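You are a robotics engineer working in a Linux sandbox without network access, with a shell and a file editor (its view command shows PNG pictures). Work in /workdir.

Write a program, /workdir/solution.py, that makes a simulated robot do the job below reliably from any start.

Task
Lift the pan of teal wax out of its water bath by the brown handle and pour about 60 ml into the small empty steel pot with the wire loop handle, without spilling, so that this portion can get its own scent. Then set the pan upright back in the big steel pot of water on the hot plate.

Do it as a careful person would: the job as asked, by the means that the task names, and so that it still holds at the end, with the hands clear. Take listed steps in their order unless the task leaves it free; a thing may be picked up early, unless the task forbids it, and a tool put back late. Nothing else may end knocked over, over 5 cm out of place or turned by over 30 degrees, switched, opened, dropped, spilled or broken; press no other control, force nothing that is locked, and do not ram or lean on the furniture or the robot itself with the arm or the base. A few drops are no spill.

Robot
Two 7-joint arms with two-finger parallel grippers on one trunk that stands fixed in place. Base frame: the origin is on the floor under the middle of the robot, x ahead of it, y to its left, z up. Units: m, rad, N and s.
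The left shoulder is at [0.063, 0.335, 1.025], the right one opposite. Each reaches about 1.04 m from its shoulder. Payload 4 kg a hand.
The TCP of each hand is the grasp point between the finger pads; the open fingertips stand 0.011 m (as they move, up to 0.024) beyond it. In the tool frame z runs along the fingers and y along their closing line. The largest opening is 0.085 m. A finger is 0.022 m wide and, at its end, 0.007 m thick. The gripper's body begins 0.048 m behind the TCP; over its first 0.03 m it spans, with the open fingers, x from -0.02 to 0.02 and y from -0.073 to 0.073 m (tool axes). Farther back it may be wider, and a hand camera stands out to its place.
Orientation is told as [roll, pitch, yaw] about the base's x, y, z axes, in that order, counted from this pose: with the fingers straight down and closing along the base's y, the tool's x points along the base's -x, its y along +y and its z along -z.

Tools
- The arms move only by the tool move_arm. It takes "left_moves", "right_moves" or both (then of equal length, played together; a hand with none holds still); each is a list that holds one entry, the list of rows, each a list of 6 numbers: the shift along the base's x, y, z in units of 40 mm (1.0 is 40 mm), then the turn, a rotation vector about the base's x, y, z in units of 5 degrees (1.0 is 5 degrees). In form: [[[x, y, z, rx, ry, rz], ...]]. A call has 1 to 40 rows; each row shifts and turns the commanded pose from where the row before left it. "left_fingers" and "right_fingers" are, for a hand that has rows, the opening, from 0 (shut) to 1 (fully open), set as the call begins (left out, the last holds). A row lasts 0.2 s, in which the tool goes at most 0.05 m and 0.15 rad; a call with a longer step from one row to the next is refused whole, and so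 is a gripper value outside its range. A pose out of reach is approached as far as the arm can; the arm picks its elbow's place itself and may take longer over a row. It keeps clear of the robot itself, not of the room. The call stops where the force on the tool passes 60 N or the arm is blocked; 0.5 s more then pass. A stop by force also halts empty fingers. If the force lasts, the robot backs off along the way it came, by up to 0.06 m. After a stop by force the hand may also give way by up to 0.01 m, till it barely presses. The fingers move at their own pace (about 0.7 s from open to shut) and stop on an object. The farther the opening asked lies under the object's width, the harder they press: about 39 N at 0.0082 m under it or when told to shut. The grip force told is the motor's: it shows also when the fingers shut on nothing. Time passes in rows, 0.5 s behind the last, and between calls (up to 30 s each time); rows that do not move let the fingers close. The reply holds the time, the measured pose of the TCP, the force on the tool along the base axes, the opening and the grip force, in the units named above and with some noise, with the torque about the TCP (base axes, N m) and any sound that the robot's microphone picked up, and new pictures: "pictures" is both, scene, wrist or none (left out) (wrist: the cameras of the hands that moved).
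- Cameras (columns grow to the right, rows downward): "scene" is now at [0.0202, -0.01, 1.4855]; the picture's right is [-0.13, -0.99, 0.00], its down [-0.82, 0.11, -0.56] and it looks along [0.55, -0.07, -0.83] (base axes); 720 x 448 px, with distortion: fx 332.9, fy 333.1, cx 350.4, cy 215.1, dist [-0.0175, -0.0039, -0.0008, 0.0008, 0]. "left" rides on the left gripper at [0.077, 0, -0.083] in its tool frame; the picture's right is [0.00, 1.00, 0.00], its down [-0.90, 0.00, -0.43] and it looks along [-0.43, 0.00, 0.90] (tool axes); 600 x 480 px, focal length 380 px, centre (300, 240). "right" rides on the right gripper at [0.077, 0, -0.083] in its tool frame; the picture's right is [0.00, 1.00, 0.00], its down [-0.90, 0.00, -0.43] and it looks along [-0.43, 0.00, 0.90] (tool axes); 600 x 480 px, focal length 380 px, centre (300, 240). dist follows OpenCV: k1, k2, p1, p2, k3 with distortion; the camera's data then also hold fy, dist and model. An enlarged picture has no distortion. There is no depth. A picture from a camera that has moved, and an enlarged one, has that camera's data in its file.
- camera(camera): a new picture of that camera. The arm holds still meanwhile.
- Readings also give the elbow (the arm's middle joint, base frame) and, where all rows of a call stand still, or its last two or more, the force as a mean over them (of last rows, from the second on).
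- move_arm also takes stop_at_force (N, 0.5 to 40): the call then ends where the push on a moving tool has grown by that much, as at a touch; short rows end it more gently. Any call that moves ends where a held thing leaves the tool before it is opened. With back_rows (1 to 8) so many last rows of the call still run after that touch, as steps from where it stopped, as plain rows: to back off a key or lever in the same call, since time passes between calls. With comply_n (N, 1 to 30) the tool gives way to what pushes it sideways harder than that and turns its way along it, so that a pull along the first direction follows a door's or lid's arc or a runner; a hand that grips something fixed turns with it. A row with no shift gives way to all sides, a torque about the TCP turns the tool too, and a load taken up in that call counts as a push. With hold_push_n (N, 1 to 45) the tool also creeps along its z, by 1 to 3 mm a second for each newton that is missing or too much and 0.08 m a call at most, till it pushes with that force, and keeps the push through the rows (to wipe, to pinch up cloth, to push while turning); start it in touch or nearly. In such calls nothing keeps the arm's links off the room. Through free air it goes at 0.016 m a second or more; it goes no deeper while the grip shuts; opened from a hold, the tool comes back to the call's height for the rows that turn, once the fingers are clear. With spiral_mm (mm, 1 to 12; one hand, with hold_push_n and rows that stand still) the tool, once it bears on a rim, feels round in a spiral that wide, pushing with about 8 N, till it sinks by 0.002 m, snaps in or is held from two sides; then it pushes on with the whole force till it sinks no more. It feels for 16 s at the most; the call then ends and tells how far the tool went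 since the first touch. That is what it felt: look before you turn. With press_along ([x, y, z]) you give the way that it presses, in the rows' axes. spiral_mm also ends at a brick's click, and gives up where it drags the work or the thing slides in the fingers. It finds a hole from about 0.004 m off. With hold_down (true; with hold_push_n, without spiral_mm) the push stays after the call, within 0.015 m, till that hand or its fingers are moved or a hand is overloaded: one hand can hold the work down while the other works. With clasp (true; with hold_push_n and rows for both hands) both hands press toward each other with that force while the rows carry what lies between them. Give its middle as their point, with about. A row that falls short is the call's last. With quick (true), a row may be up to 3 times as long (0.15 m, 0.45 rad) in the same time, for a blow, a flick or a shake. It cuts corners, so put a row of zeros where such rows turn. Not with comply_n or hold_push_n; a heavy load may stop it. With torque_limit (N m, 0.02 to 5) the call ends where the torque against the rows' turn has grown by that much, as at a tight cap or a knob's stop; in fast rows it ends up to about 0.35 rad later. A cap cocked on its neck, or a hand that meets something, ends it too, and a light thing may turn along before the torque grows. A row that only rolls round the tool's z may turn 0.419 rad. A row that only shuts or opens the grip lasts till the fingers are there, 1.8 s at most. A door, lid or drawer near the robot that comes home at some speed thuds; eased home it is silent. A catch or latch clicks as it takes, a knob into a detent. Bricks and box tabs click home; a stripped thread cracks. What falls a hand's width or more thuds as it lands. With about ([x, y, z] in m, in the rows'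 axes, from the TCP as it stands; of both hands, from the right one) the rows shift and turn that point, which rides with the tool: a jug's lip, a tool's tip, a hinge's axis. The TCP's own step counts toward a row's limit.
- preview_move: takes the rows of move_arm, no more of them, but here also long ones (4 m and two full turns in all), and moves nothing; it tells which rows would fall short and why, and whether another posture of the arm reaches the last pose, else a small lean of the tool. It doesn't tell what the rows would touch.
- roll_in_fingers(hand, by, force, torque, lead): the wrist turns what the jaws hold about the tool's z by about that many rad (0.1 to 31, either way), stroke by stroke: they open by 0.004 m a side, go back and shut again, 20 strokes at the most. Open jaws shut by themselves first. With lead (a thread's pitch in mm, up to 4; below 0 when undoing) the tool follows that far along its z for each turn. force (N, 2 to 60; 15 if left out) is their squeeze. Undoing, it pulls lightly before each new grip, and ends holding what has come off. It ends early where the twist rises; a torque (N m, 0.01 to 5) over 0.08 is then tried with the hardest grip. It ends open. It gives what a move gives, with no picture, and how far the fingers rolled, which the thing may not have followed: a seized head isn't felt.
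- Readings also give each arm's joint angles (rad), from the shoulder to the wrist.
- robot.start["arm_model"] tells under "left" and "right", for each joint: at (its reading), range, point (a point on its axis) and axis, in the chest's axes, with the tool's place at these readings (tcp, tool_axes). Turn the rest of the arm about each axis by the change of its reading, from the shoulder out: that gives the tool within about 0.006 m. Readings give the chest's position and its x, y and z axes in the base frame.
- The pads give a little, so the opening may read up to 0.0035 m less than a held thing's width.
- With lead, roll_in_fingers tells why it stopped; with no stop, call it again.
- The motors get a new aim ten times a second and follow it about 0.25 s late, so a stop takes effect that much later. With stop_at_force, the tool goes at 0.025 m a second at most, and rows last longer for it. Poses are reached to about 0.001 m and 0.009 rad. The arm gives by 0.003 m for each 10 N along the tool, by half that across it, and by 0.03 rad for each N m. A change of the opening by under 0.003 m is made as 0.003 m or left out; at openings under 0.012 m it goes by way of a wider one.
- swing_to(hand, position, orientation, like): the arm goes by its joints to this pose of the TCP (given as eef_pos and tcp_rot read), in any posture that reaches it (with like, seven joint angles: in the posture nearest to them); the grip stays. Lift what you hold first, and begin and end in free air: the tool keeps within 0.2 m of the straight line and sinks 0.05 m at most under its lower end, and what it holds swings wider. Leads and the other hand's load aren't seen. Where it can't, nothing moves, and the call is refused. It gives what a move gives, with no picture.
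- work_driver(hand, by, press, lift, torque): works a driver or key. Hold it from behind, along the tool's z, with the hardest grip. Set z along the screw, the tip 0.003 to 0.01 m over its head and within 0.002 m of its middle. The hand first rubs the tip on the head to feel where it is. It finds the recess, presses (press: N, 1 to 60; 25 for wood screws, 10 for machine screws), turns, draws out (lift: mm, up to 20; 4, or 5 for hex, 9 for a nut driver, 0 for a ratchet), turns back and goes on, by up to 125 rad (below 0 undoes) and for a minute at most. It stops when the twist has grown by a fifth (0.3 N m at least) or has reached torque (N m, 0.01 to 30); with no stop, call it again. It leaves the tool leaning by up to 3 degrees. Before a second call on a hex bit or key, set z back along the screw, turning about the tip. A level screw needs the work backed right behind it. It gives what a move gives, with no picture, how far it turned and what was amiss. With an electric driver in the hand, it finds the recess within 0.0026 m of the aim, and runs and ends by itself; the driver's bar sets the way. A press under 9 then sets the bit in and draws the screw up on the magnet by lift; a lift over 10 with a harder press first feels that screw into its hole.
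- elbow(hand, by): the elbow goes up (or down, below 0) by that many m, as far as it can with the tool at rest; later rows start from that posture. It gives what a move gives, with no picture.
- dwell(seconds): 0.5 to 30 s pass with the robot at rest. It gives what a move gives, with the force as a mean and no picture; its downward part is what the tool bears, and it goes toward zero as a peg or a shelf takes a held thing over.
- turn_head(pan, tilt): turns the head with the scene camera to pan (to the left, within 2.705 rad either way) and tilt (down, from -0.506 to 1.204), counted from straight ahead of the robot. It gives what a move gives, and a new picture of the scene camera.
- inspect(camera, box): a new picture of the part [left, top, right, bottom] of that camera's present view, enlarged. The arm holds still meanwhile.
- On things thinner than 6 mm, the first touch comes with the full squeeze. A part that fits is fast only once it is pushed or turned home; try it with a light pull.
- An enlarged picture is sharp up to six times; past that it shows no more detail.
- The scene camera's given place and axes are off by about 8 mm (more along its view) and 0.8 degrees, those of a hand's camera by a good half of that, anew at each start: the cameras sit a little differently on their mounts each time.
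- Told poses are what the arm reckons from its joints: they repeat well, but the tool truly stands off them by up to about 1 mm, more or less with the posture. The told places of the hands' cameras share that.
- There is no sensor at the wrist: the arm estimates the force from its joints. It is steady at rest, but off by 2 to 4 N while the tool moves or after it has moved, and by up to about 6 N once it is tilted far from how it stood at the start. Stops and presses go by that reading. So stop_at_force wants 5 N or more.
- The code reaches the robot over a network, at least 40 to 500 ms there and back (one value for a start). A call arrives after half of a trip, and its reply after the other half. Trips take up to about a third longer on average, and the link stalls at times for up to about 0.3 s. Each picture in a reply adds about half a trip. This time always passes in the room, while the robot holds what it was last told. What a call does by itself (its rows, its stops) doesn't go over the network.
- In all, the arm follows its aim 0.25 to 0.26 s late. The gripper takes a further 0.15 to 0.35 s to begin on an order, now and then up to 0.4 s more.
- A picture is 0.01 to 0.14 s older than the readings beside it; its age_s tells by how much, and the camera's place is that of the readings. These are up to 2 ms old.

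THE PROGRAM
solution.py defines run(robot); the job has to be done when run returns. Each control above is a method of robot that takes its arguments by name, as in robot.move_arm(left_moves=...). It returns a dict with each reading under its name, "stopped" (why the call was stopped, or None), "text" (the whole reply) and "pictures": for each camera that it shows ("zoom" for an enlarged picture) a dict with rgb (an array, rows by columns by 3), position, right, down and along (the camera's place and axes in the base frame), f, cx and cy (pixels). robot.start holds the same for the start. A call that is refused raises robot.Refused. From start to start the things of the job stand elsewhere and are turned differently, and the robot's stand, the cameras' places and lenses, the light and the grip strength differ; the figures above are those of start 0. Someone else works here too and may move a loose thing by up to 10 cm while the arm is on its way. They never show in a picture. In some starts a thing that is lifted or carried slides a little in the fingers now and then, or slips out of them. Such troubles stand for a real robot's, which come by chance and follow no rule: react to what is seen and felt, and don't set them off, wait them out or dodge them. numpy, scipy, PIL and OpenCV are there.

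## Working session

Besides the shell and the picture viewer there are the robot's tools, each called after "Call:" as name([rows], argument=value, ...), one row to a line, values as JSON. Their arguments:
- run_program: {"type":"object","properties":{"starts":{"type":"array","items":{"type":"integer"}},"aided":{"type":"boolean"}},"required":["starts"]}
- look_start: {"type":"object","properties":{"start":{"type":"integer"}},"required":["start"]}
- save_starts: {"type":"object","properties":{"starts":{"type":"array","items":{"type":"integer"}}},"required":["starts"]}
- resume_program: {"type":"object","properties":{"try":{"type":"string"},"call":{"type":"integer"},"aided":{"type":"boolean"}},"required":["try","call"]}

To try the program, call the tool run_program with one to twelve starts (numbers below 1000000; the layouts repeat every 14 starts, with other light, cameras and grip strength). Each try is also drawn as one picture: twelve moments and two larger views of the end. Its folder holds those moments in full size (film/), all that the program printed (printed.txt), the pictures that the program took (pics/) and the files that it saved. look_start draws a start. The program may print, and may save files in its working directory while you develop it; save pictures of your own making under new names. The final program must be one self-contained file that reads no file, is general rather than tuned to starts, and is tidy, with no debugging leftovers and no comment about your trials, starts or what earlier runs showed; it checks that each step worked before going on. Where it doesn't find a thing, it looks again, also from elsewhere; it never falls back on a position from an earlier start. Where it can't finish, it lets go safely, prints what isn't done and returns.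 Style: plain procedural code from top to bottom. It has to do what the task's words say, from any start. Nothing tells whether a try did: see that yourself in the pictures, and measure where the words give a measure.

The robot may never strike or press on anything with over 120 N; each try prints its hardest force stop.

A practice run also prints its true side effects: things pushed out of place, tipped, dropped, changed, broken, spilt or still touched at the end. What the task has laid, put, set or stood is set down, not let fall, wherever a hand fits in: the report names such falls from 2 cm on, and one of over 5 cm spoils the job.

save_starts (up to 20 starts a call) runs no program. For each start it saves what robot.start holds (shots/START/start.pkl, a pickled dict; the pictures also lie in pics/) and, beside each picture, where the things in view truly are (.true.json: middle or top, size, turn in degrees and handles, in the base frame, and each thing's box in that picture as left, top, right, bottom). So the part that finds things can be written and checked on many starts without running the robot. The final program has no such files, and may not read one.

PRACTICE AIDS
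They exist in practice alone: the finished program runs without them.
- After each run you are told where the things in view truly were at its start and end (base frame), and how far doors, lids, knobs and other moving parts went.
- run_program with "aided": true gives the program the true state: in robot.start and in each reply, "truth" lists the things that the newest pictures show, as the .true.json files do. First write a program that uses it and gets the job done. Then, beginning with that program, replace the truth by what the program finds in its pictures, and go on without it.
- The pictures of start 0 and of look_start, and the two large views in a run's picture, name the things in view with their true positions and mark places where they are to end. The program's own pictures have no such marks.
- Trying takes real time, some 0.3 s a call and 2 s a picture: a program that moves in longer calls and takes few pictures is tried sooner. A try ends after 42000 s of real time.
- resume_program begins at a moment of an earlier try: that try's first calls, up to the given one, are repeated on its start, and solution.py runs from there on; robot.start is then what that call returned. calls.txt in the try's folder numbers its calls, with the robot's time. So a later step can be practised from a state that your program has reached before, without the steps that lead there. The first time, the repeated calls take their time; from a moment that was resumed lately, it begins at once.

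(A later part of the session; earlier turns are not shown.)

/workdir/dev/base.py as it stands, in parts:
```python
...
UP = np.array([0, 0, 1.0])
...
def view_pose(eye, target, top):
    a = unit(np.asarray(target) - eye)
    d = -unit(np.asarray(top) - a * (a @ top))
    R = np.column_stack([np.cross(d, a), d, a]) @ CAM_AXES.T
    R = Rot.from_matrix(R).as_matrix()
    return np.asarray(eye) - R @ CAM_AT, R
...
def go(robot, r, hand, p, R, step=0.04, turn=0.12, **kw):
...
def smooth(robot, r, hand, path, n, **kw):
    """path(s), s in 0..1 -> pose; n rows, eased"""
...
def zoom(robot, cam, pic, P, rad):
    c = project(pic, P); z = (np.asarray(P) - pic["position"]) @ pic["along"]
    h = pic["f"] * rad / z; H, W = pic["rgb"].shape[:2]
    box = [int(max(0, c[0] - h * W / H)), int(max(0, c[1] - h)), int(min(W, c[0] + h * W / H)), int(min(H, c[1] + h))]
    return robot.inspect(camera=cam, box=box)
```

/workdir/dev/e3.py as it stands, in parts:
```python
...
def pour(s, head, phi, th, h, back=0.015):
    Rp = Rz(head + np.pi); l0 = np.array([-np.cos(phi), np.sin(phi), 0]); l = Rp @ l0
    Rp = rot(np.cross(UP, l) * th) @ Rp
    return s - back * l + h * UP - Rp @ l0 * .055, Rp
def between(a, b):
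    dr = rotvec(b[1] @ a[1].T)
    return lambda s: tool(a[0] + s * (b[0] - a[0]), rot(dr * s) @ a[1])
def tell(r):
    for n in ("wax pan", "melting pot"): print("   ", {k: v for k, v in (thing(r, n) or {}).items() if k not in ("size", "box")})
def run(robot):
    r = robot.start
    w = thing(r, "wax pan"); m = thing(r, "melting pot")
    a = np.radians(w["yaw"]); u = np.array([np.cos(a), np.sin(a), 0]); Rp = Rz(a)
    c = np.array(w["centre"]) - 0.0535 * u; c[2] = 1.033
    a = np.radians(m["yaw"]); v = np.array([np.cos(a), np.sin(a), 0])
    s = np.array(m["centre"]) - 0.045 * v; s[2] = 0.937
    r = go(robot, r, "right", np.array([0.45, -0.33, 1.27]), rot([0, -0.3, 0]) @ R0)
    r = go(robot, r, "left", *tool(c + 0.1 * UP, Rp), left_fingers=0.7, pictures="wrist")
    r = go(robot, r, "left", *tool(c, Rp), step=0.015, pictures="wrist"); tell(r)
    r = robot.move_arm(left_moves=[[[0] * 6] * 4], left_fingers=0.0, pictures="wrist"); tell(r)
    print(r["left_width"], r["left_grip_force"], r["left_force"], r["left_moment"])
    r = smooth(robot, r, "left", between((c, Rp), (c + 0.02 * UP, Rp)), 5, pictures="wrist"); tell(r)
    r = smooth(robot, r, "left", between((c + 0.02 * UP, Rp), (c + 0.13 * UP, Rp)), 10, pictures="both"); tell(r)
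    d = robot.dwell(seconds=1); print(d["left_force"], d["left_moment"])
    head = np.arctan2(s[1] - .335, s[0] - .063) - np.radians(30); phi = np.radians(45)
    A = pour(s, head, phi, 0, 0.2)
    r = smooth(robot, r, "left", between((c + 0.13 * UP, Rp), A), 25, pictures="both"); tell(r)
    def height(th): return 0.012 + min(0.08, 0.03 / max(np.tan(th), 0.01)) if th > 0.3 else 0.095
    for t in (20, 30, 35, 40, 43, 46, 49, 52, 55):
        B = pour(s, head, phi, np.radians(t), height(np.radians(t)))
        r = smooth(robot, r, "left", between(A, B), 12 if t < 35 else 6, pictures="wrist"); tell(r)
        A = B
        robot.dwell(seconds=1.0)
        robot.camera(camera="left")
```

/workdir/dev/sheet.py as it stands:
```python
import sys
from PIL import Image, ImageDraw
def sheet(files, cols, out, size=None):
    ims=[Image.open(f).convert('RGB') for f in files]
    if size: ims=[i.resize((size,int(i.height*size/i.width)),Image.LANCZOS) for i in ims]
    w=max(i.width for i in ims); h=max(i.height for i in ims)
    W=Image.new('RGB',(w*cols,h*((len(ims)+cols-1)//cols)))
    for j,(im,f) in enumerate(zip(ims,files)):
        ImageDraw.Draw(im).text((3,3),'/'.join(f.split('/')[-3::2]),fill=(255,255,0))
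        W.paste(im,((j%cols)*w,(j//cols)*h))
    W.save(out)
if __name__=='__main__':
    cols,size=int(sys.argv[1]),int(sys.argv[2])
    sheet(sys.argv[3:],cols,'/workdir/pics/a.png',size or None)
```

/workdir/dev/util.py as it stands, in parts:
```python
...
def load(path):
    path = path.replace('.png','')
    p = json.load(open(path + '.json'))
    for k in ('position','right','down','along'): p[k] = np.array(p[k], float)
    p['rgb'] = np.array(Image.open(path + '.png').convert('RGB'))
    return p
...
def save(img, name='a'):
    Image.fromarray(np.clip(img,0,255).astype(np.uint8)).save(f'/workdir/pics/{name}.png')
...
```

Call:
run_program(starts=[0], aided=true)

```text
start 0: the program ran to its end; ended at 73 s after 35 calls; force stops 0; side effects: wax pan tipped; wax pan is still touched; picture: runs/005_start0/film.png
truly, at the start (base frame, m): wax pan middle [0.395, -0.009, 0.998], turned 76.0 degrees; melting pot middle [0.843, 0.287, 0.909], turned 30.0 degrees; water bath top [0.381, -0.078, 0.953], turned -90.0 degrees; steel pot middle [0.381, -0.078, 0.987], turned -90.0 degrees; hot plate middle [0.381, -0.078, 0.915], turned -90.0 degrees; heat dial middle [0.291, -0.089, 0.912], turned to 0.0 degrees (shut 0.0, open 210.0); glue stick middle [0.519, -0.115, 0.927], turned -23.0 degrees; glue stick middle [0.519, -0.101, 0.924], turned -3.0 degrees; glue stick middle [0.519, -0.086, 0.924], turned -57.0 degrees; glue stick middle [0.519, -0.129, 0.923], turned -42.0 degrees; plastic stirrer middle [0.541, -0.021, 0.949], turned 13.0 degrees; glue stick middle [0.533, -0.091, 0.927], turned -56.0 degrees; glue stick middle [0.533, -0.12, 0.925], turned -9.0 degrees; glue stick middle [0.533, -0.106, 0.925], turned -51.0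 degrees; glue stick middle [0.533, -0.134, 0.925], turned -17.0 degrees; glue stick middle [0.547, -0.115, 0.928], turned -83.0 degrees
truly, at the end (base frame, m): wax pan middle [0.75, 0.356, 1.026], turned 160.0 degrees; melting pot middle [0.843, 0.287, 0.909], turned 30.0 degrees; water bath top [0.381, -0.078, 0.953], turned -90.0 degrees; cut wick end middle [0.654, 0.363, 0.956], turned -50.0 degrees; used wick tab middle [0.66, 0.378, 0.958], turned -90.0 degrees; used wick tab middle [0.647, 0.344, 0.958], turned -90.0 degrees; cut wick end middle [0.664, 0.396, 0.957], turned -76.0 degrees; used wick tab middle [0.637, 0.335, 0.958], turned -90.0 degrees; used wick tab middle [0.639, 0.358, 0.958], turned -90.0 degrees; cut wick end middle [0.642, 0.372, 0.956], turned 19.0 degrees; cut wick end middle [0.634, 0.351, 0.956], turned -52.0 degrees; used wick tab middle [0.624, 0.337, 0.958], turned -90.0 degrees; cut wick end middle [0.63, 0.375, 0.957], turned -77.0 degrees; used wick tab middle [0.62, 0.351, 0.958], turned -90.0 degrees; used wick tab middle [0.622, 0.367, 0.958], turned -90.0 degrees; chopstick middle [0.629, 0.417, 0.975], turned -30.0 degrees
truly, parts that move: heat dial turns from 0 (shut) to 210 (open) degrees: 0 at the start, 0 to 0 on the way, 0 at the end
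43, 0.287, 0.909], 'yaw': 30.0, 'tilt': 0, 'foot_top_z': [0.88, 0.937], 'handles': [[0.892, 0.315, 0.934]]}
left None err [ 0.     -0.0002  0.0004] [ 0.0046 -0.0008  0.0006] q [0.538, 0.529, 0.906, 1.438, -0.635, 0.784, 1.363] F [-1.5, 2.2, -5.9] [-0.17, -0.15, -0.35] w 0.0182 38.8 t 51.0
    {'name': 'wax pan', 'centre': [0.748, 0.365, 1.019], 'yaw': 154.0, 'tilt': 44, 'foot_top_z': [0.907, 1.131], 'handles': [[0.702, 0.364, 1.078]]}
    {'name': 'melting pot', 'centre': [0.843, 0.287, 0.909], 'yaw': 30.0, 'tilt': 0, 'foot_top_z': [0.88, 0.937], 'handles': [[0.892, 0.315, 0.934]]}
left None err [-0.0001  0.0004  0.    ] [ 0.0006 -0.0009  0.0018] q [0.583, 0.546, 0.939, 1.424, -0.586, 0.785, 1.323] F [0.0, -0.7, -3.3] [0.16, 0.16, 0.01] w 0.0182 38.5 t 55.7
    {'name': 'wax pan', 'centre': [0.748, 0.363, 1.02], 'yaw': 155.0, 'tilt': 46, 'foot_top_z': [0.906, 1.135], 'handles': [[0.703, 0.359, 1.079]]}
    {'name': 'melting pot', 'centre': [0.843, 0.287, 0.909], 'yaw': 30.0, 'tilt': 0, 'foot_top_z': [0.88, 0.937], 'handles': [[0.892, 0.315, 0.934]]}
left None err [0.0001 0.0003 0.0007] [-0.0027  0.0012 -0.0004] q [0.625, 0.565, 0.972, 1.407, -0.539, 0.796, 1.285] F [-1.0, 2.7, -3.1] [-0.21, 0.04, -0.32] w 0.0182 38.0 t 60.5
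    {'name': 'wax pan', 'centre': [0.749, 0.361, 1.022], 'yaw': 157.0, 'tilt': 49, 'foot_top_z': [0.905, 1.139], 'handles': [[0.704, 0.354, 1.082]]}
    {'name': 'melting pot', 'centre': [0.843, 0.287, 0.909], 'yaw': 30.0, 'tilt': 0, 'foot_top_z': [0.88, 0.937], 'handles': [[0.892, 0.315, 0.934]]}
left None err [-0.0001 -0.0004 -0.0001] [ 0.0016  0.0044 -0.0017] q [0.679, 0.595, 1.026, 1.388, -0.508, 0.812, 1.26] F [-0.8, 1.3, -1.8] [-0.08, 0.21, -0.17] w 0.0182 38.3 t 65.1
    {'name': 'wax pan', 'centre': [0.749, 0.358, 1.023], 'yaw': 158.0, 'tilt': 52, 'foot_top_z': [0.904, 1.142], 'handles': [[0.705, 0.348, 1.083]]}
    {'name': 'melting pot', 'centre': [0.843, 0.287, 0.909], 'yaw': 30.0, 'tilt': 0, 'foot_top_z': [0.88, 0.937], 'handles': [[0.892, 0.315, 0.934]]}
left None err [ 0.0003 -0.      0.0001] [-0.0006 -0.0008 -0.0006] q [0.719, 0.618, 1.058, 1.375, -0.468, 0.813, 1.225] F [0.3, 1.2, -3.1] [-0.07, 0.09, -0.11] w 0.0182 38.7 t 69.8
    {'name': 'wax pan', 'centre': [0.75, 0.355, 1.026], 'yaw': 160.0, 'tilt': 55, 'foot_top_z': [0.905, 1.146], 'handles': [[0.706, 0.342, 1.085]]}
    {'name': 'melting pot', 'centre': [0.843, 0.287, 0.909], 'yaw': 30.0, 'tilt': 0, 'foot_top_z': [0.88, 0.937], 'handles': [[0.892, 0.315, 0.934]]}
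```

```bash
cd /workdir/dev; grep -v "melting" ../runs/005_start0/printed.txt | cut -c1-230 | head -30; ls ../runs/005_start0/pics/*.png | xargs -n1 basename | tr '\n' ' '; python3 sheet.py 3 0 $(ls ../runs/005_start0/pics/*left.png | awk 'NR==3||NR==4||NR==6||NR==7||NR==11||NR==15||NR==19||NR==21||NR==25')
```

```text
right err [-0.0006 -0.0001  0.0001] [ 0.0038 -0.004   0.0042] q [-1.101, 0.38, -1.789, 1.138, 0.564, 1.778, 2.695] F [0.7, 1.9, 0.0] [-0.14, -0.02, 0.0] w 0.0851 t 4.9
left err [-0.      0.0006 -0.0008] [-0.0005  0.0066 -0.0055] q [0.286, 0.29, 0.229, 1.665, -1.002, 1.522, 1.99] F [0.7, 1.4, 0.1] [-0.3, 0.05, 0.03] w 0.0591 t 8.7
left err [-0.0007 -0.0003  0.0005] [-0.0035 -0.0056  0.0026] q [0.288, 0.403, 0.237, 1.861, -1.068, 1.365, 2.267] F [0.8, -0.8, 1.3] [0.21, 0.07, -0.06] w 0.0591 t 11.1
    {'name': 'wax pan', 'centre': [0.395, -0.009, 0.998], 'yaw': 76.0, 'tilt': 0, 'foot_top_z': [0.954, 1.042], 'handles': [[0.411, 0.054, 1.036]]}
    {'name': 'wax pan', 'centre': [0.395, -0.008, 0.998], 'yaw': 76.0, 'tilt': 0, 'foot_top_z': [0.954, 1.042], 'handles': [[0.41, 0.054, 1.036]]}
0.0182 38.5 [0.1, -0.4, 1.9] [0.22, 0.02, 0.04]
left None err [-0.0001 -0.0002 -0.0007] [0.0052 0.0005 0.0011] q [0.293, 0.375, 0.237, 1.822, -1.045, 1.391, 2.199] F [-0.4, 0.9, -4.5] [0.09, -0.03, 0.12] w 0.0182 38.6 t 15.9
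    {'name': 'wax pan', 'centre': [0.395, -0.008, 1.016], 'yaw': 76.0, 'tilt': 1, 'foot_top_z': [0.97, 1.062], 'handles': [[0.411, 0.054, 1.055]]}
left None err [0.0001 0.0004 0.0002] [-0.0001  0.      0.0015] q [0.286, 0.258, 0.225, 1.6, -0.995, 1.562, 1.911] F [0.3, 1.2, -4.4] [0.04, 0.04, -0.08] w 0.0182 38.2 t 18.9
    {'name': 'wax pan', 'centre': [0.396, -0.007, 1.127], 'yaw': 76.0, 'tilt': 1, 'foot_top_z': [1.082, 1.173], 'handles': [[0.411, 0.055, 1.166]]}
[0.1, 1.1, -4.4] [0.05, 0.03, -0.08]
left None err [ 0.0001 -0.0005 -0.0003] [-0.0024 -0.0033 -0.0011] q [-0.082, 0.494, 0.581, 1.4, -1.278, 1.206, 1.62] F [1.7, 0.6, -3.0] [0.17, 0.29, -0.18] w 0.0182 38.4 t 27.1
    {'name': 'wax pan', 'centre': [0.748, 0.365, 1.101], 'yaw': 145.0, 'tilt': 0, 'foot_top_z': [1.055, 1.146], 'handles': [[0.696, 0.402, 1.139]]}
left None err [-0.0004 -0.0002  0.0001] [-0.0003 -0.0013  0.0047] q [0.164, 0.487, 0.691, 1.489, -1.061, 0.93, 1.651] F [-1.7, 1.3, -2.7] [0.11, 0.11, -0.06] w 0.0185 38.1 t 30.8
    {'name': 'wax pan', 'centre': [0.746, 0.372, 1.027], 'yaw': 147.0, 'tilt': 20, 'foot_top_z': [0.945, 1.109], 'handles': [[0.697, 0.393, 1.079]]}
left None err [ 0.0004  0.0002 -0.0002] [-0.0017  0.0026 -0.0043] q [0.305, 0.494, 0.759, 1.475, -0.888, 0.841, 1.553] F [-1.4, 1.1, -2.8] [0.03, 0.2, -0.16] w 0.0185 38.3 t 36.7
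    {'name': 'wax pan', 'centre': [0.747, 0.371, 1.016], 'yaw': 149.0, 'tilt': 30, 'foot_top_z': [0.919, 1.113], 'handles': [[0.7, 0.384, 1.072]]}
left None err [0.0002 0.     0.0004] [-0.0003 -0.      0.005 ] q [0.4, 0.499, 0.815, 1.47, -0.789, 0.801, 1.475] F [-0.2, 0.6, -3.3] [0.11, 0.13, -0.04] w 0.0182 38.8 t 41.4
    {'name': 'wax pan', 'centre': [0.747, 0.369, 1.016], 'yaw': 151.0, 'tilt': 35, 'foot_top_z': [0.913, 1.119], 'handles': [[0.7, 0.377, 1.074]]}
left None err [-0.0001 -0.0002  0.    ] [-0.0022 -0.0011 -0.004 ] q [0.478, 0.513, 0.862, 1.454, -0.7, 0.787, 1.417] F [-1.5, 0.9, -4.1] [0.1, 0.02, -0.16] w 0.0182 38.3 t 46.3
    {'name': 'wax pan', 'centre': [0.748, 0.366, 1.017], 'yaw': 152.0, 'tilt': 40, 'foot_top_z': [0.908, 1.126], 'handles': [[0.701, 0.369, 1.076]]}
left None err [ 0.     -0.0002  0.0004] [ 0.0046 -0.0008  0.0006] q [0.538, 0.529, 0.906, 1.438, -0.635, 0.784, 1.363] F [-1.5, 2.2, -5.9] [-0.17, -0.15, -0.35] w 0.0182 38.8 t 51.0
    {'name': 'wax pan', 'centre': [0.748, 0.365, 1.019], 'yaw': 154.0, 'tilt': 44, 'foot_top_z': [0.907, 1.131], 'handles': [[0.702, 0.364, 1.078]]}
left None err [-0.0001  0.0004  0.    ] [ 0.0006 -0.0009  0.0018] q [0.583, 0.546, 0.939, 1.424, -0.586, 0.785, 1.323] F [0.0, -0.7, -3.3] [0.16, 0.16, 0.01] w 0.0182 38.5 t 55.7
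    {'name': 'wax pan', 'centre': [0.748, 0.363, 1.02], 'yaw': 155.0, 'tilt': 46, 'foot_top_z': [0.906, 1.135], 'handles': [[0.703, 0.359, 1.079]]}
left None err [0.0001 0.0003 0.0007] [-0.0027  0.0012 -0.0004] q [0.625, 0.565, 0.972, 1.407, -0.539, 0.796, 1.285] F [-1.0, 2.7, -3.1] [-0.21, 0.04, -0.32] w 0.0182 38.0 t 60.5
    {'name': 'wax pan', 'centre': [0.749, 0.361, 1.022], 'yaw': 157.0, 'tilt': 49, 'foot_top_z': [0.905, 1.139], 'handles': [[0.704, 0.354, 1.082]]}
left None err [-0.0001 -0.0004 -0.0001] [ 0.0016  0.0044 -0.0017] q [0.679, 0.595, 1.026, 1.388, -0.508, 0.812, 1.26] F [-0.8, 1.3, -1.8] [-0.08, 0.21, -0.17] w 0.0182 38.3 t 65.1
    {'name': 'wax pan', 'centre': [0.749, 0.358, 1.023], 'yaw': 158.0, 'tilt': 52, 'foot_top_z': [0.904, 1.142], 'handles': [[0.705, 0.348, 1.083]]}
left None err [ 0.0003 -0.      0.0001] [-0.0006 -0.0008 -0.0006] q [0.719, 0.618, 1.058, 1.375, -0.468, 0.813, 1.225] F [0.3, 1.2, -3.1] [-0.07, 0.09, -0.11] w 0.0182 38.7 t 69.8
000_left.png 000_right.png 000_scene.png 002_left.png 004_left.png 005_left.png 007_left.png 008_left.png 008_scene.png 010_left.png 010_scene.png 011_left.png 014_left.png 015_left.png 018_left.png 019_left.png 021_left.png 023_left.png 025_left.png 026_left.png 029_left.png 030_left.png 033_left.png 034_left.png 036_left.png 038_left.png 040_left.png 041_left.png 044_left.png 
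```

View /workdir/pics/a.png

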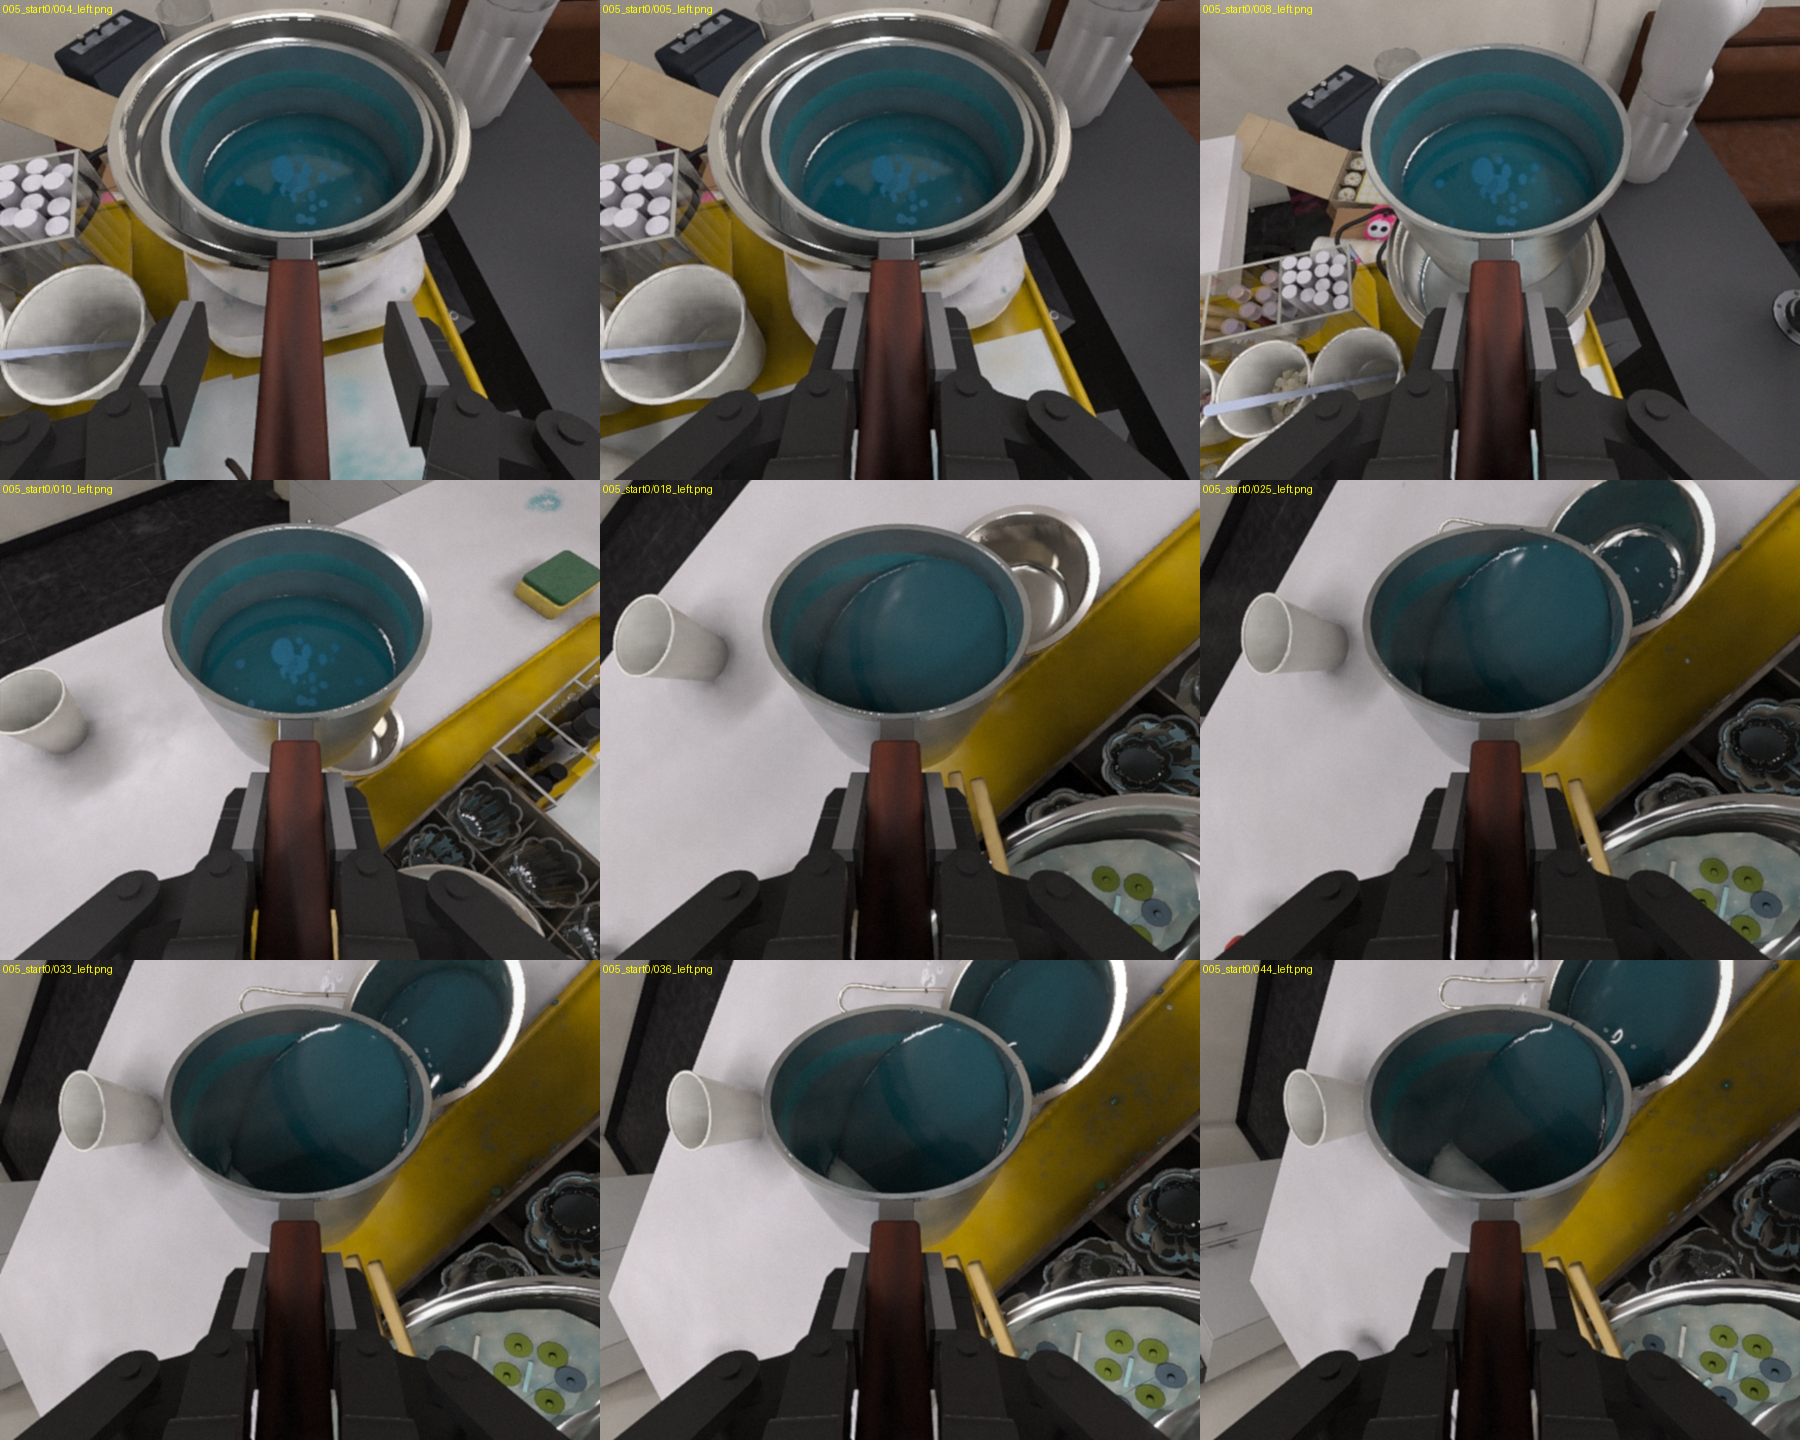

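```bash
cd /workdir/dev; python3 -c "
from util import *
D='/workdir/runs/005_start0/pics/'
ims=[cv2.resize(load(D+n+'_left')['rgb'][0:240,280:600],None,fx=1.75,fy=1.75,interpolation=cv2.INTER_CUBIC) for n in ('021','023','025','026','029','030','033','036','044')]
W=np.vstack([np.hstack(ims[i:i+3]) for i in (0,3,6)]); save(255*(W/255.)**.75)
"
```

```text
(no output)
```

View /workdir/pics/a.png

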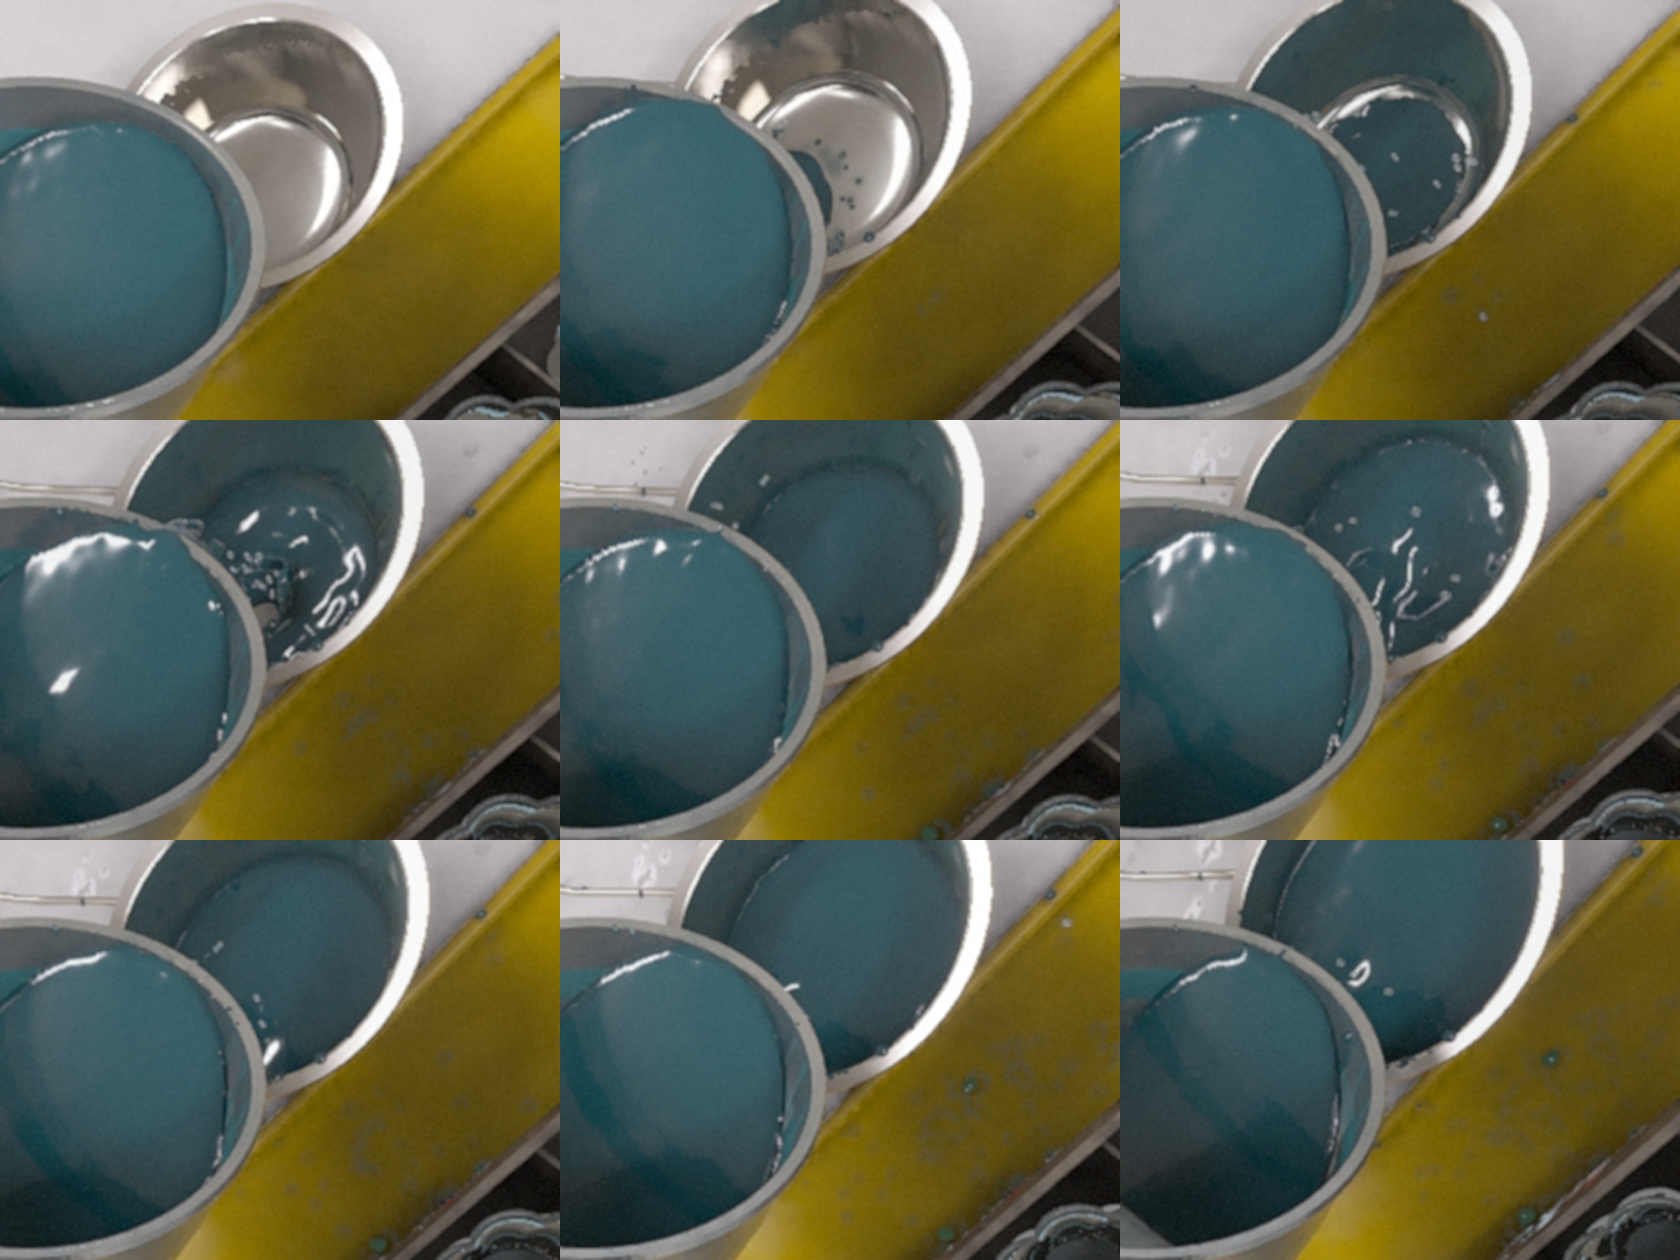

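```bash
cd /workdir/dev; python3 - <<'EOF'
s=open('e3.py').read()
head=s[:s.index('def run(robot)')]
open('common.py','w').write(head)
open('e4.py','w').write('''
def run(robot):
    r = robot.start
    s = np.array([0.804, 0.2645, 0.937])
    head = np.arctan2(s[1] - .335, s[0] - .063) - np.radians(30); phi = np.radians(45)
    A = pour(s, head, phi, 0, 0.2)
    r = go(robot, r, "right", *view_pose(np.array([0.58, -0.02, 1.12]), s + [0, 0.03, 0.09], -UP), pictures="wrist")
    pic = r["pictures"]["right"]
    zoom(robot, "right", pic, A[0] - 0.03 * UP, 0.07)
    zoom(robot, "right", pic, s - 0.03 * UP, 0.05)
    zoom(robot, "left", robot.camera(camera="left")["pictures"]["left"], A[0], 0.05)
    for t, h, n in ((25, 0.07, 12), (36, 0.035, 10), (38, 0.032, 4), (40, 0.03, 4), (42, 0.028, 4), (44, 0.027, 4), (46, 0.026, 4)):
        B = pour(s, head, phi, np.radians(t), h, back=0.022)
        r = smooth(robot, r, "left", between(A, B), n); tell(r)
        A = B
        zoom(robot, "right", pic, s + 0.01 * UP, 0.055)
        if t >= 40:
            zoom(robot, "right", pic, s + 0.01 * UP, 0.055)
            robot.dwell(seconds=2)
            zoom(robot, "right", pic, s + 0.01 * UP, 0.055)
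            robot.camera(camera="left")
    B = pour(s, head, phi, np.radians(30), 0.06, back=0.022)
    r = smooth(robot, r, "left", between(A, B), 8, pictures="wrist")
    zoom(robot, "left", r["pictures"]["left"], s, 0.05)
''')
EOF
cat base.py common.py e4.py > ../solution.py; head -12 ../runs/005_start0/calls.txt
```

```text
1 4.9 s move_arm
2 8.7 s move_arm
3 11.1 s move_arm
4 13.8 s move_arm
5 15.9 s move_arm
6 18.9 s move_arm
7 21.2 s dwell
8 27.1 s move_arm
9 30.8 s move_arm
10 32.8 s dwell
11 33.2 s camera
12 36.7 s move_arm
```

Call:
resume_program(try="005_start0", call=8, aided=true)

```text
start 0: the program ran to its end; ended at 74 s after 37 calls; force stops 0; side effects: wax pan is still touched; picture: runs/006_start0/film.png
truly, at the start (base frame, m): wax pan middle [0.395, -0.009, 0.998], turned 76.0 degrees; melting pot middle [0.843, 0.287, 0.909], turned 30.0 degrees; water bath top [0.381, -0.078, 0.953], turned -90.0 degrees; steel pot middle [0.381, -0.078, 0.987], turned -90.0 degrees; hot plate middle [0.381, -0.078, 0.915], turned -90.0 degrees; heat dial middle [0.291, -0.089, 0.912], turned to 0.0 degrees (shut 0.0, open 210.0); glue stick middle [0.519, -0.115, 0.927], turned -23.0 degrees; glue stick middle [0.519, -0.101, 0.924], turned -3.0 degrees; glue stick middle [0.519, -0.086, 0.924], turned -57.0 degrees; glue stick middle [0.519, -0.129, 0.923], turned -42.0 degrees; plastic stirrer middle [0.541, -0.021, 0.949], turned 13.0 degrees; glue stick middle [0.533, -0.091, 0.927], turned -56.0 degrees; glue stick middle [0.533, -0.12, 0.925], turned -9.0 degrees; glue stick middle [0.533, -0.106, 0.925], turned -51.0 degrees; glue stick middle [0.533, -0.134, 0.925], turned -17.0 degrees; glue stick middle [0.547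, -0.115, 0.928], turned -83.0 degrees
truly, at the end (base frame, m): wax pan middle [0.746, 0.378, 1.013], turned 149.0 degrees; melting pot middle [0.843, 0.287, 0.909], turned 30.0 degrees; water bath top [0.381, -0.078, 0.953], turned -90.0 degrees; used wick tab middle [0.66, 0.378, 0.958], turned -90.0 degrees; cut wick end middle [0.654, 0.363, 0.956], turned -50.0 degrees; cut wick end middle [0.649, 0.395, 0.957], turned -49.0 degrees; chopstick middle [0.629, 0.417, 0.975], turned -30.0 degrees; used wick tab middle [0.643, 0.39, 0.958], turned -90.0 degrees; cut wick end middle [0.642, 0.372, 0.956], turned 19.0 degrees; used wick tab middle [0.647, 0.344, 0.958], turned -90.0 degrees; used wick tab middle [0.639, 0.358, 0.958], turned -90.0 degrees; chopstick middle [0.618, 0.408, 0.974], turned -28.0 degrees; cut wick end middle [0.634, 0.351, 0.956], turned -52.0 degrees; used wick tab middle [0.637, 0.335, 0.958], turned -90.0 degrees; used wick tab middle [0.622, 0.367, 0.958], turned -90.0 degrees; wax cake middle [0.623, 0.39, 0.951], turned -90.0 degrees
truly, parts that move: heat dial turns from 0 (shut) to 210 (open) degrees: 0 at the start, 0 to 0 on the way, 0 at the end
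.0011 0.0001] q [0.44, 0.524, 0.843, 1.501, -0.778, 0.752, 1.496] F [1.4, 3.0, -3.9] [-0.17, 0.39, -0.3] w 0.0185 38.4 t 43.0
    {'name': 'wax pan', 'centre': [0.746, 0.375, 0.998], 'yaw': 152.0, 'tilt': 39, 'foot_top_z': [0.891, 1.105], 'handles': [[0.7, 0.378, 1.056]]}
    {'name': 'melting pot', 'centre': [0.843, 0.287, 0.909], 'yaw': 30.0, 'tilt': 0, 'foot_top_z': [0.88, 0.937], 'handles': [[0.892, 0.315, 0.934]]}
left None err [ 0.0003 -0.0002  0.0002] [-0.0003 -0.0054 -0.0002] q [0.469, 0.527, 0.86, 1.499, -0.75, 0.742, 1.475] F [-0.7, 2.5, -2.9] [-0.13, 0.19, -0.23] w 0.0185 37.9 t 45.2
    {'name': 'wax pan', 'centre': [0.747, 0.373, 1.0], 'yaw': 153.0, 'tilt': 40, 'foot_top_z': [0.891, 1.108], 'handles': [[0.7, 0.376, 1.058]]}
    {'name': 'melting pot', 'centre': [0.843, 0.287, 0.909], 'yaw': 30.0, 'tilt': 0, 'foot_top_z': [0.88, 0.937], 'handles': [[0.892, 0.315, 0.934]]}
left None err [-0.      0.0004  0.0003] [-0.0057  0.0013 -0.0027] q [0.497, 0.536, 0.885, 1.482, -0.712, 0.754, 1.443] F [-1.5, 1.4, -1.6] [-0.14, 0.17, -0.15] w 0.0182 38.4 t 52.0
    {'name': 'wax pan', 'centre': [0.746, 0.372, 1.001], 'yaw': 153.0, 'tilt': 42, 'foot_top_z': [0.89, 1.112], 'handles': [[0.701, 0.373, 1.06]]}
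    {'name': 'melting pot', 'centre': [0.843, 0.287, 0.909], 'yaw': 30.0, 'tilt': 0, 'foot_top_z': [0.88, 0.937], 'handles': [[0.892, 0.315, 0.934]]}
left None err [-0.     -0.0003  0.0002] [ 0.0013 -0.0009 -0.0016] q [0.541, 0.546, 0.916, 1.477, -0.668, 0.745, 1.407] F [-2.0, 2.9, -3.4] [-0.21, -0.08, -0.32] w 0.0182 38.1 t 58.8
    {'name': 'wax pan', 'centre': [0.747, 0.371, 1.003], 'yaw': 154.0, 'tilt': 44, 'foot_top_z': [0.89, 1.116], 'handles': [[0.701, 0.369, 1.062]]}
    {'name': 'melting pot', 'centre': [0.843, 0.287, 0.909], 'yaw': 30.0, 'tilt': 0, 'foot_top_z': [0.88, 0.937], 'handles': [[0.892, 0.315, 0.934]]}
left None err [ 0.0001 -0.0008 -0.0006] [0.0052 0.0012 0.    ] q [0.579, 0.56, 0.946, 1.463, -0.628, 0.75, 1.37] F [-1.0, 1.8, -3.7] [-0.15, 0.08, -0.17] w 0.0182 38.3 t 65.7
    {'name': 'wax pan', 'centre': [0.747, 0.369, 1.005], 'yaw': 155.0, 'tilt': 47, 'foot_top_z': [0.89, 1.119], 'handles': [[0.702, 0.365, 1.064]]}
    {'name': 'melting pot', 'centre': [0.843, 0.287, 0.909], 'yaw': 30.0, 'tilt': 0, 'foot_top_z': [0.88, 0.937], 'handles': [[0.892, 0.315, 0.934]]}
left None err [0.     0.0009 0.001 ] [0.0034 0.0043 0.0007] q [0.288, 0.492, 0.749, 1.48, -0.885, 0.836, 1.564] F [-0.1, 0.9, -2.7] [0.22, 0.19, -0.2] w 0.0182 38.0 t 73.3
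```

```bash
cd /workdir/dev; ls ../runs/006_start0/pics/*.png | xargs -n1 basename | tr '\n' ' '; python3 sheet.py 3 0 $(ls ../runs/006_start0/pics/*zoom.png | awk 'NR==1||NR==2||NR==5||NR==6||NR==7||NR==10||NR==11||NR==13||NR==16')
```

```text
012_left.png 012_scene.png 013_right.png 014_zoom.png 015_zoom.png 017_left.png 018_zoom.png 020_zoom.png 023_zoom.png 025_zoom.png 027_zoom.png 028_zoom.png 031_zoom.png 032_left.png 035_zoom.png 036_zoom.png 038_zoom.png 039_left.png 042_zoom.png 043_zoom.png 045_zoom.png 046_left.png 049_zoom.png 050_zoom.png 053_zoom.png 054_left.png 055_left.png 056_zoom.png 
```

View /workdir/pics/a.png

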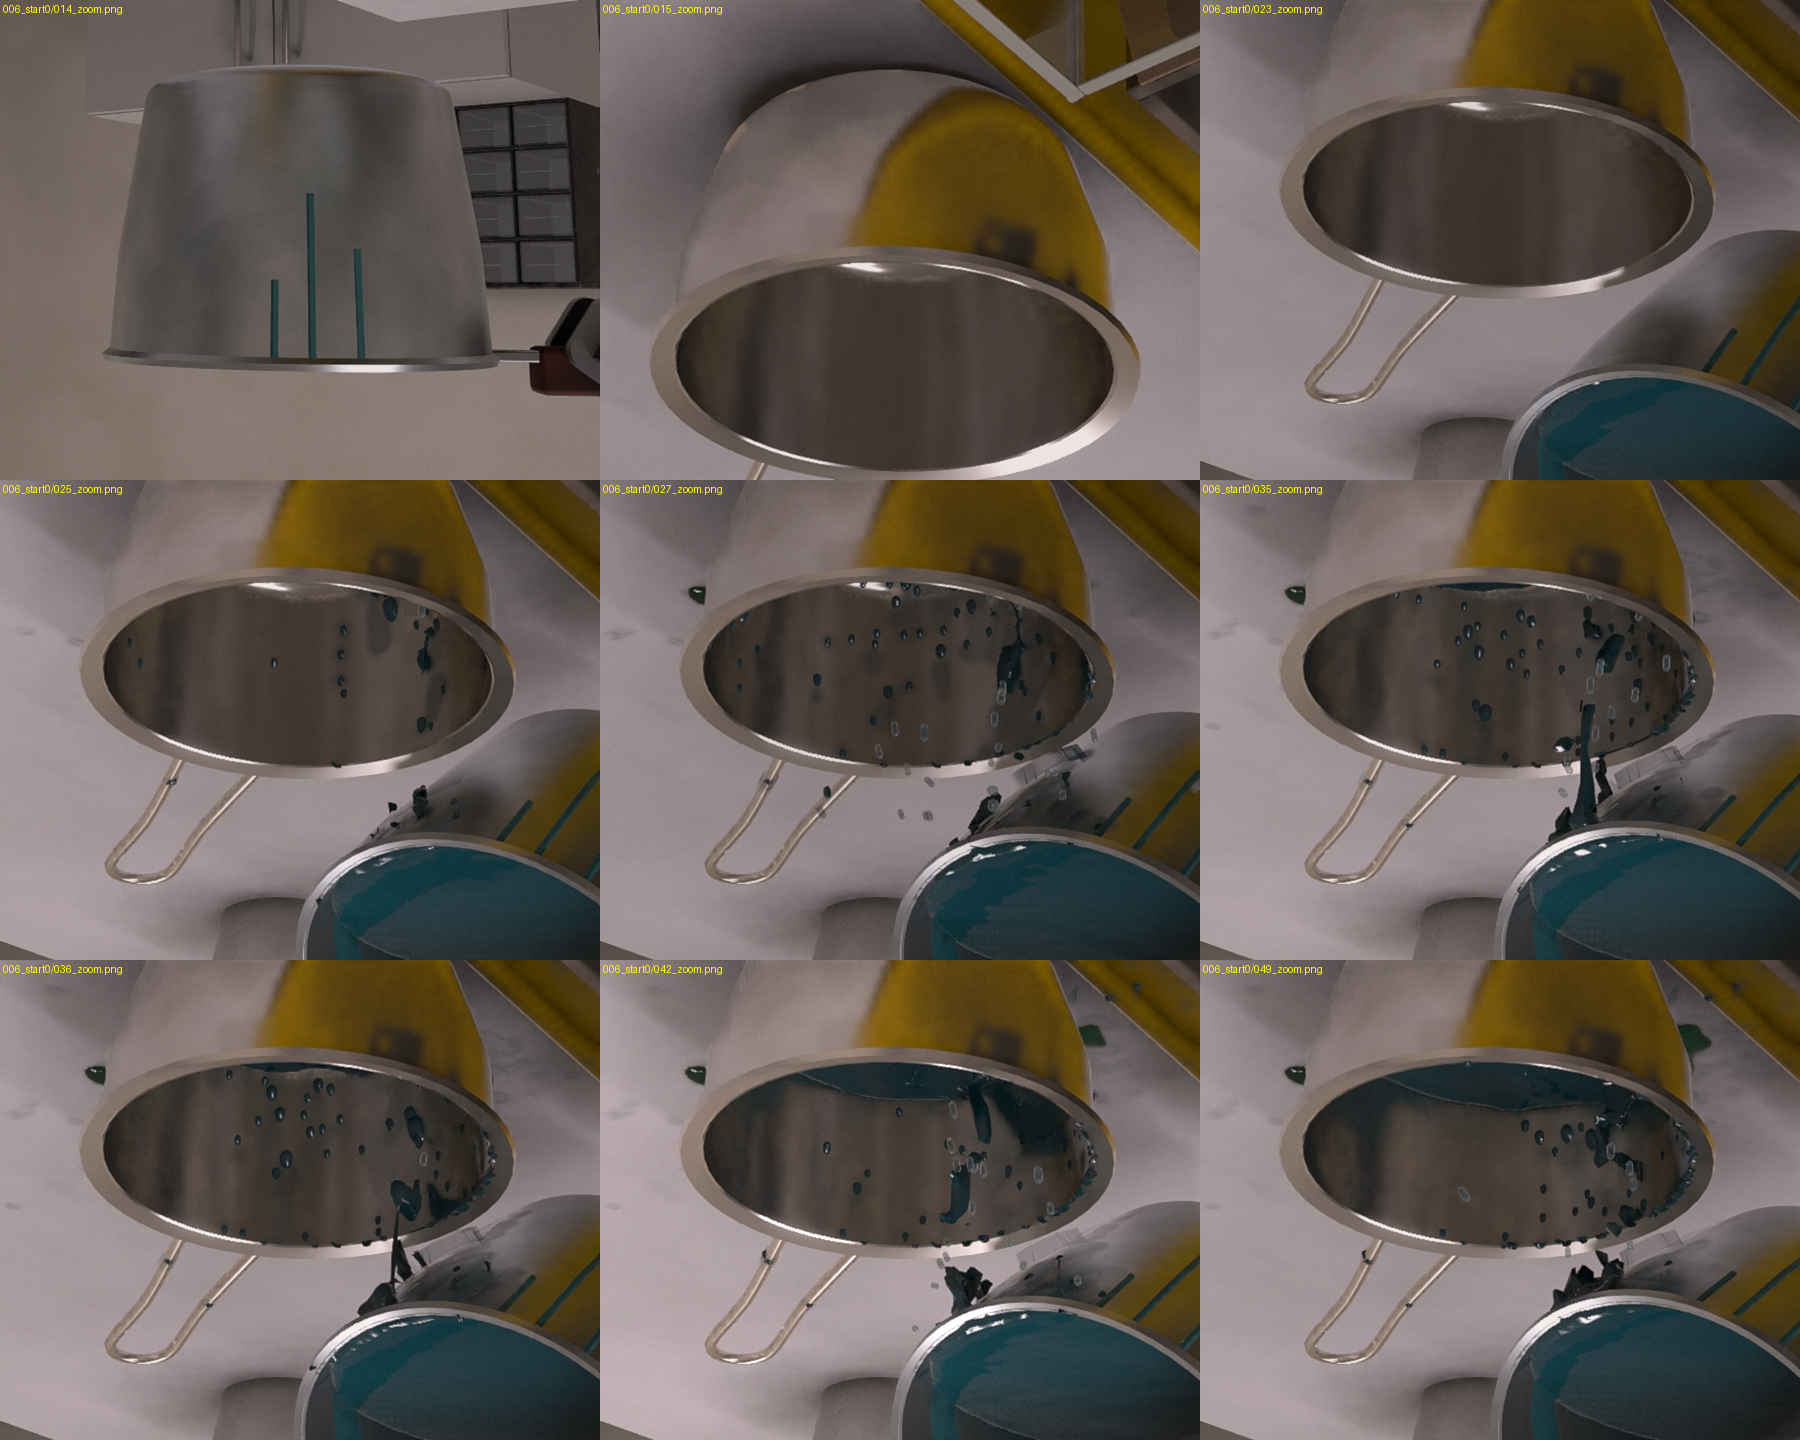

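```bash
cd /workdir/dev; cat > g4.py <<'EOF'
from util import *
import matplotlib; matplotlib.use('Agg'); import matplotlib.pyplot as plt
D='/workdir/runs/006_start0/pics/'
for k,(n,box) in enumerate((('014_zoom',None),('015_zoom',None))):
    p=load(D+n); im=cv2.resize(p['rgb'],None,fx=1.6,fy=1.6,interpolation=cv2.INTER_CUBIC)
    if k==0: A=im
    else: save(255*(np.hstack([A,im])/255.)**.7)
EOF
python3 -c "import matplotlib; print(matplotlib.__version__)"; sed -i '/matplotlib/d' g4.py; python3 g4.py; cat ../runs/006_start0/pics/014_zoom.json ../runs/006_start0/pics/015_zoom.json
```

```text
{"position": [0.5798, -0.02, 1.1211], "right": [-0.8143, 0.5804, -0.0012], "down": [0.1379, 0.1956, 0.9709], "along": [0.5638, 0.7904, -0.2393], "f": 1370.6, "cx": 193.5, "cy": -46.9, "age_s": 0.043}{"position": [0.5798, -0.02, 1.1211], "right": [-0.8143, 0.5805, -0.0011], "down": [0.138, 0.1955, 0.9709], "along": [0.5638, 0.7904, -0.2394], "f": 1931.0, "cx": 386.4, "cy": 824.7, "age_s": 0.043}Traceback (most recent call last):
  File "<string>", line 1, in <module>
    import matplotlib; print(matplotlib.__version__)
    ^^^^^^^^^^^^^^^^^
ModuleNotFoundError: No module named 'matplotlib'
```

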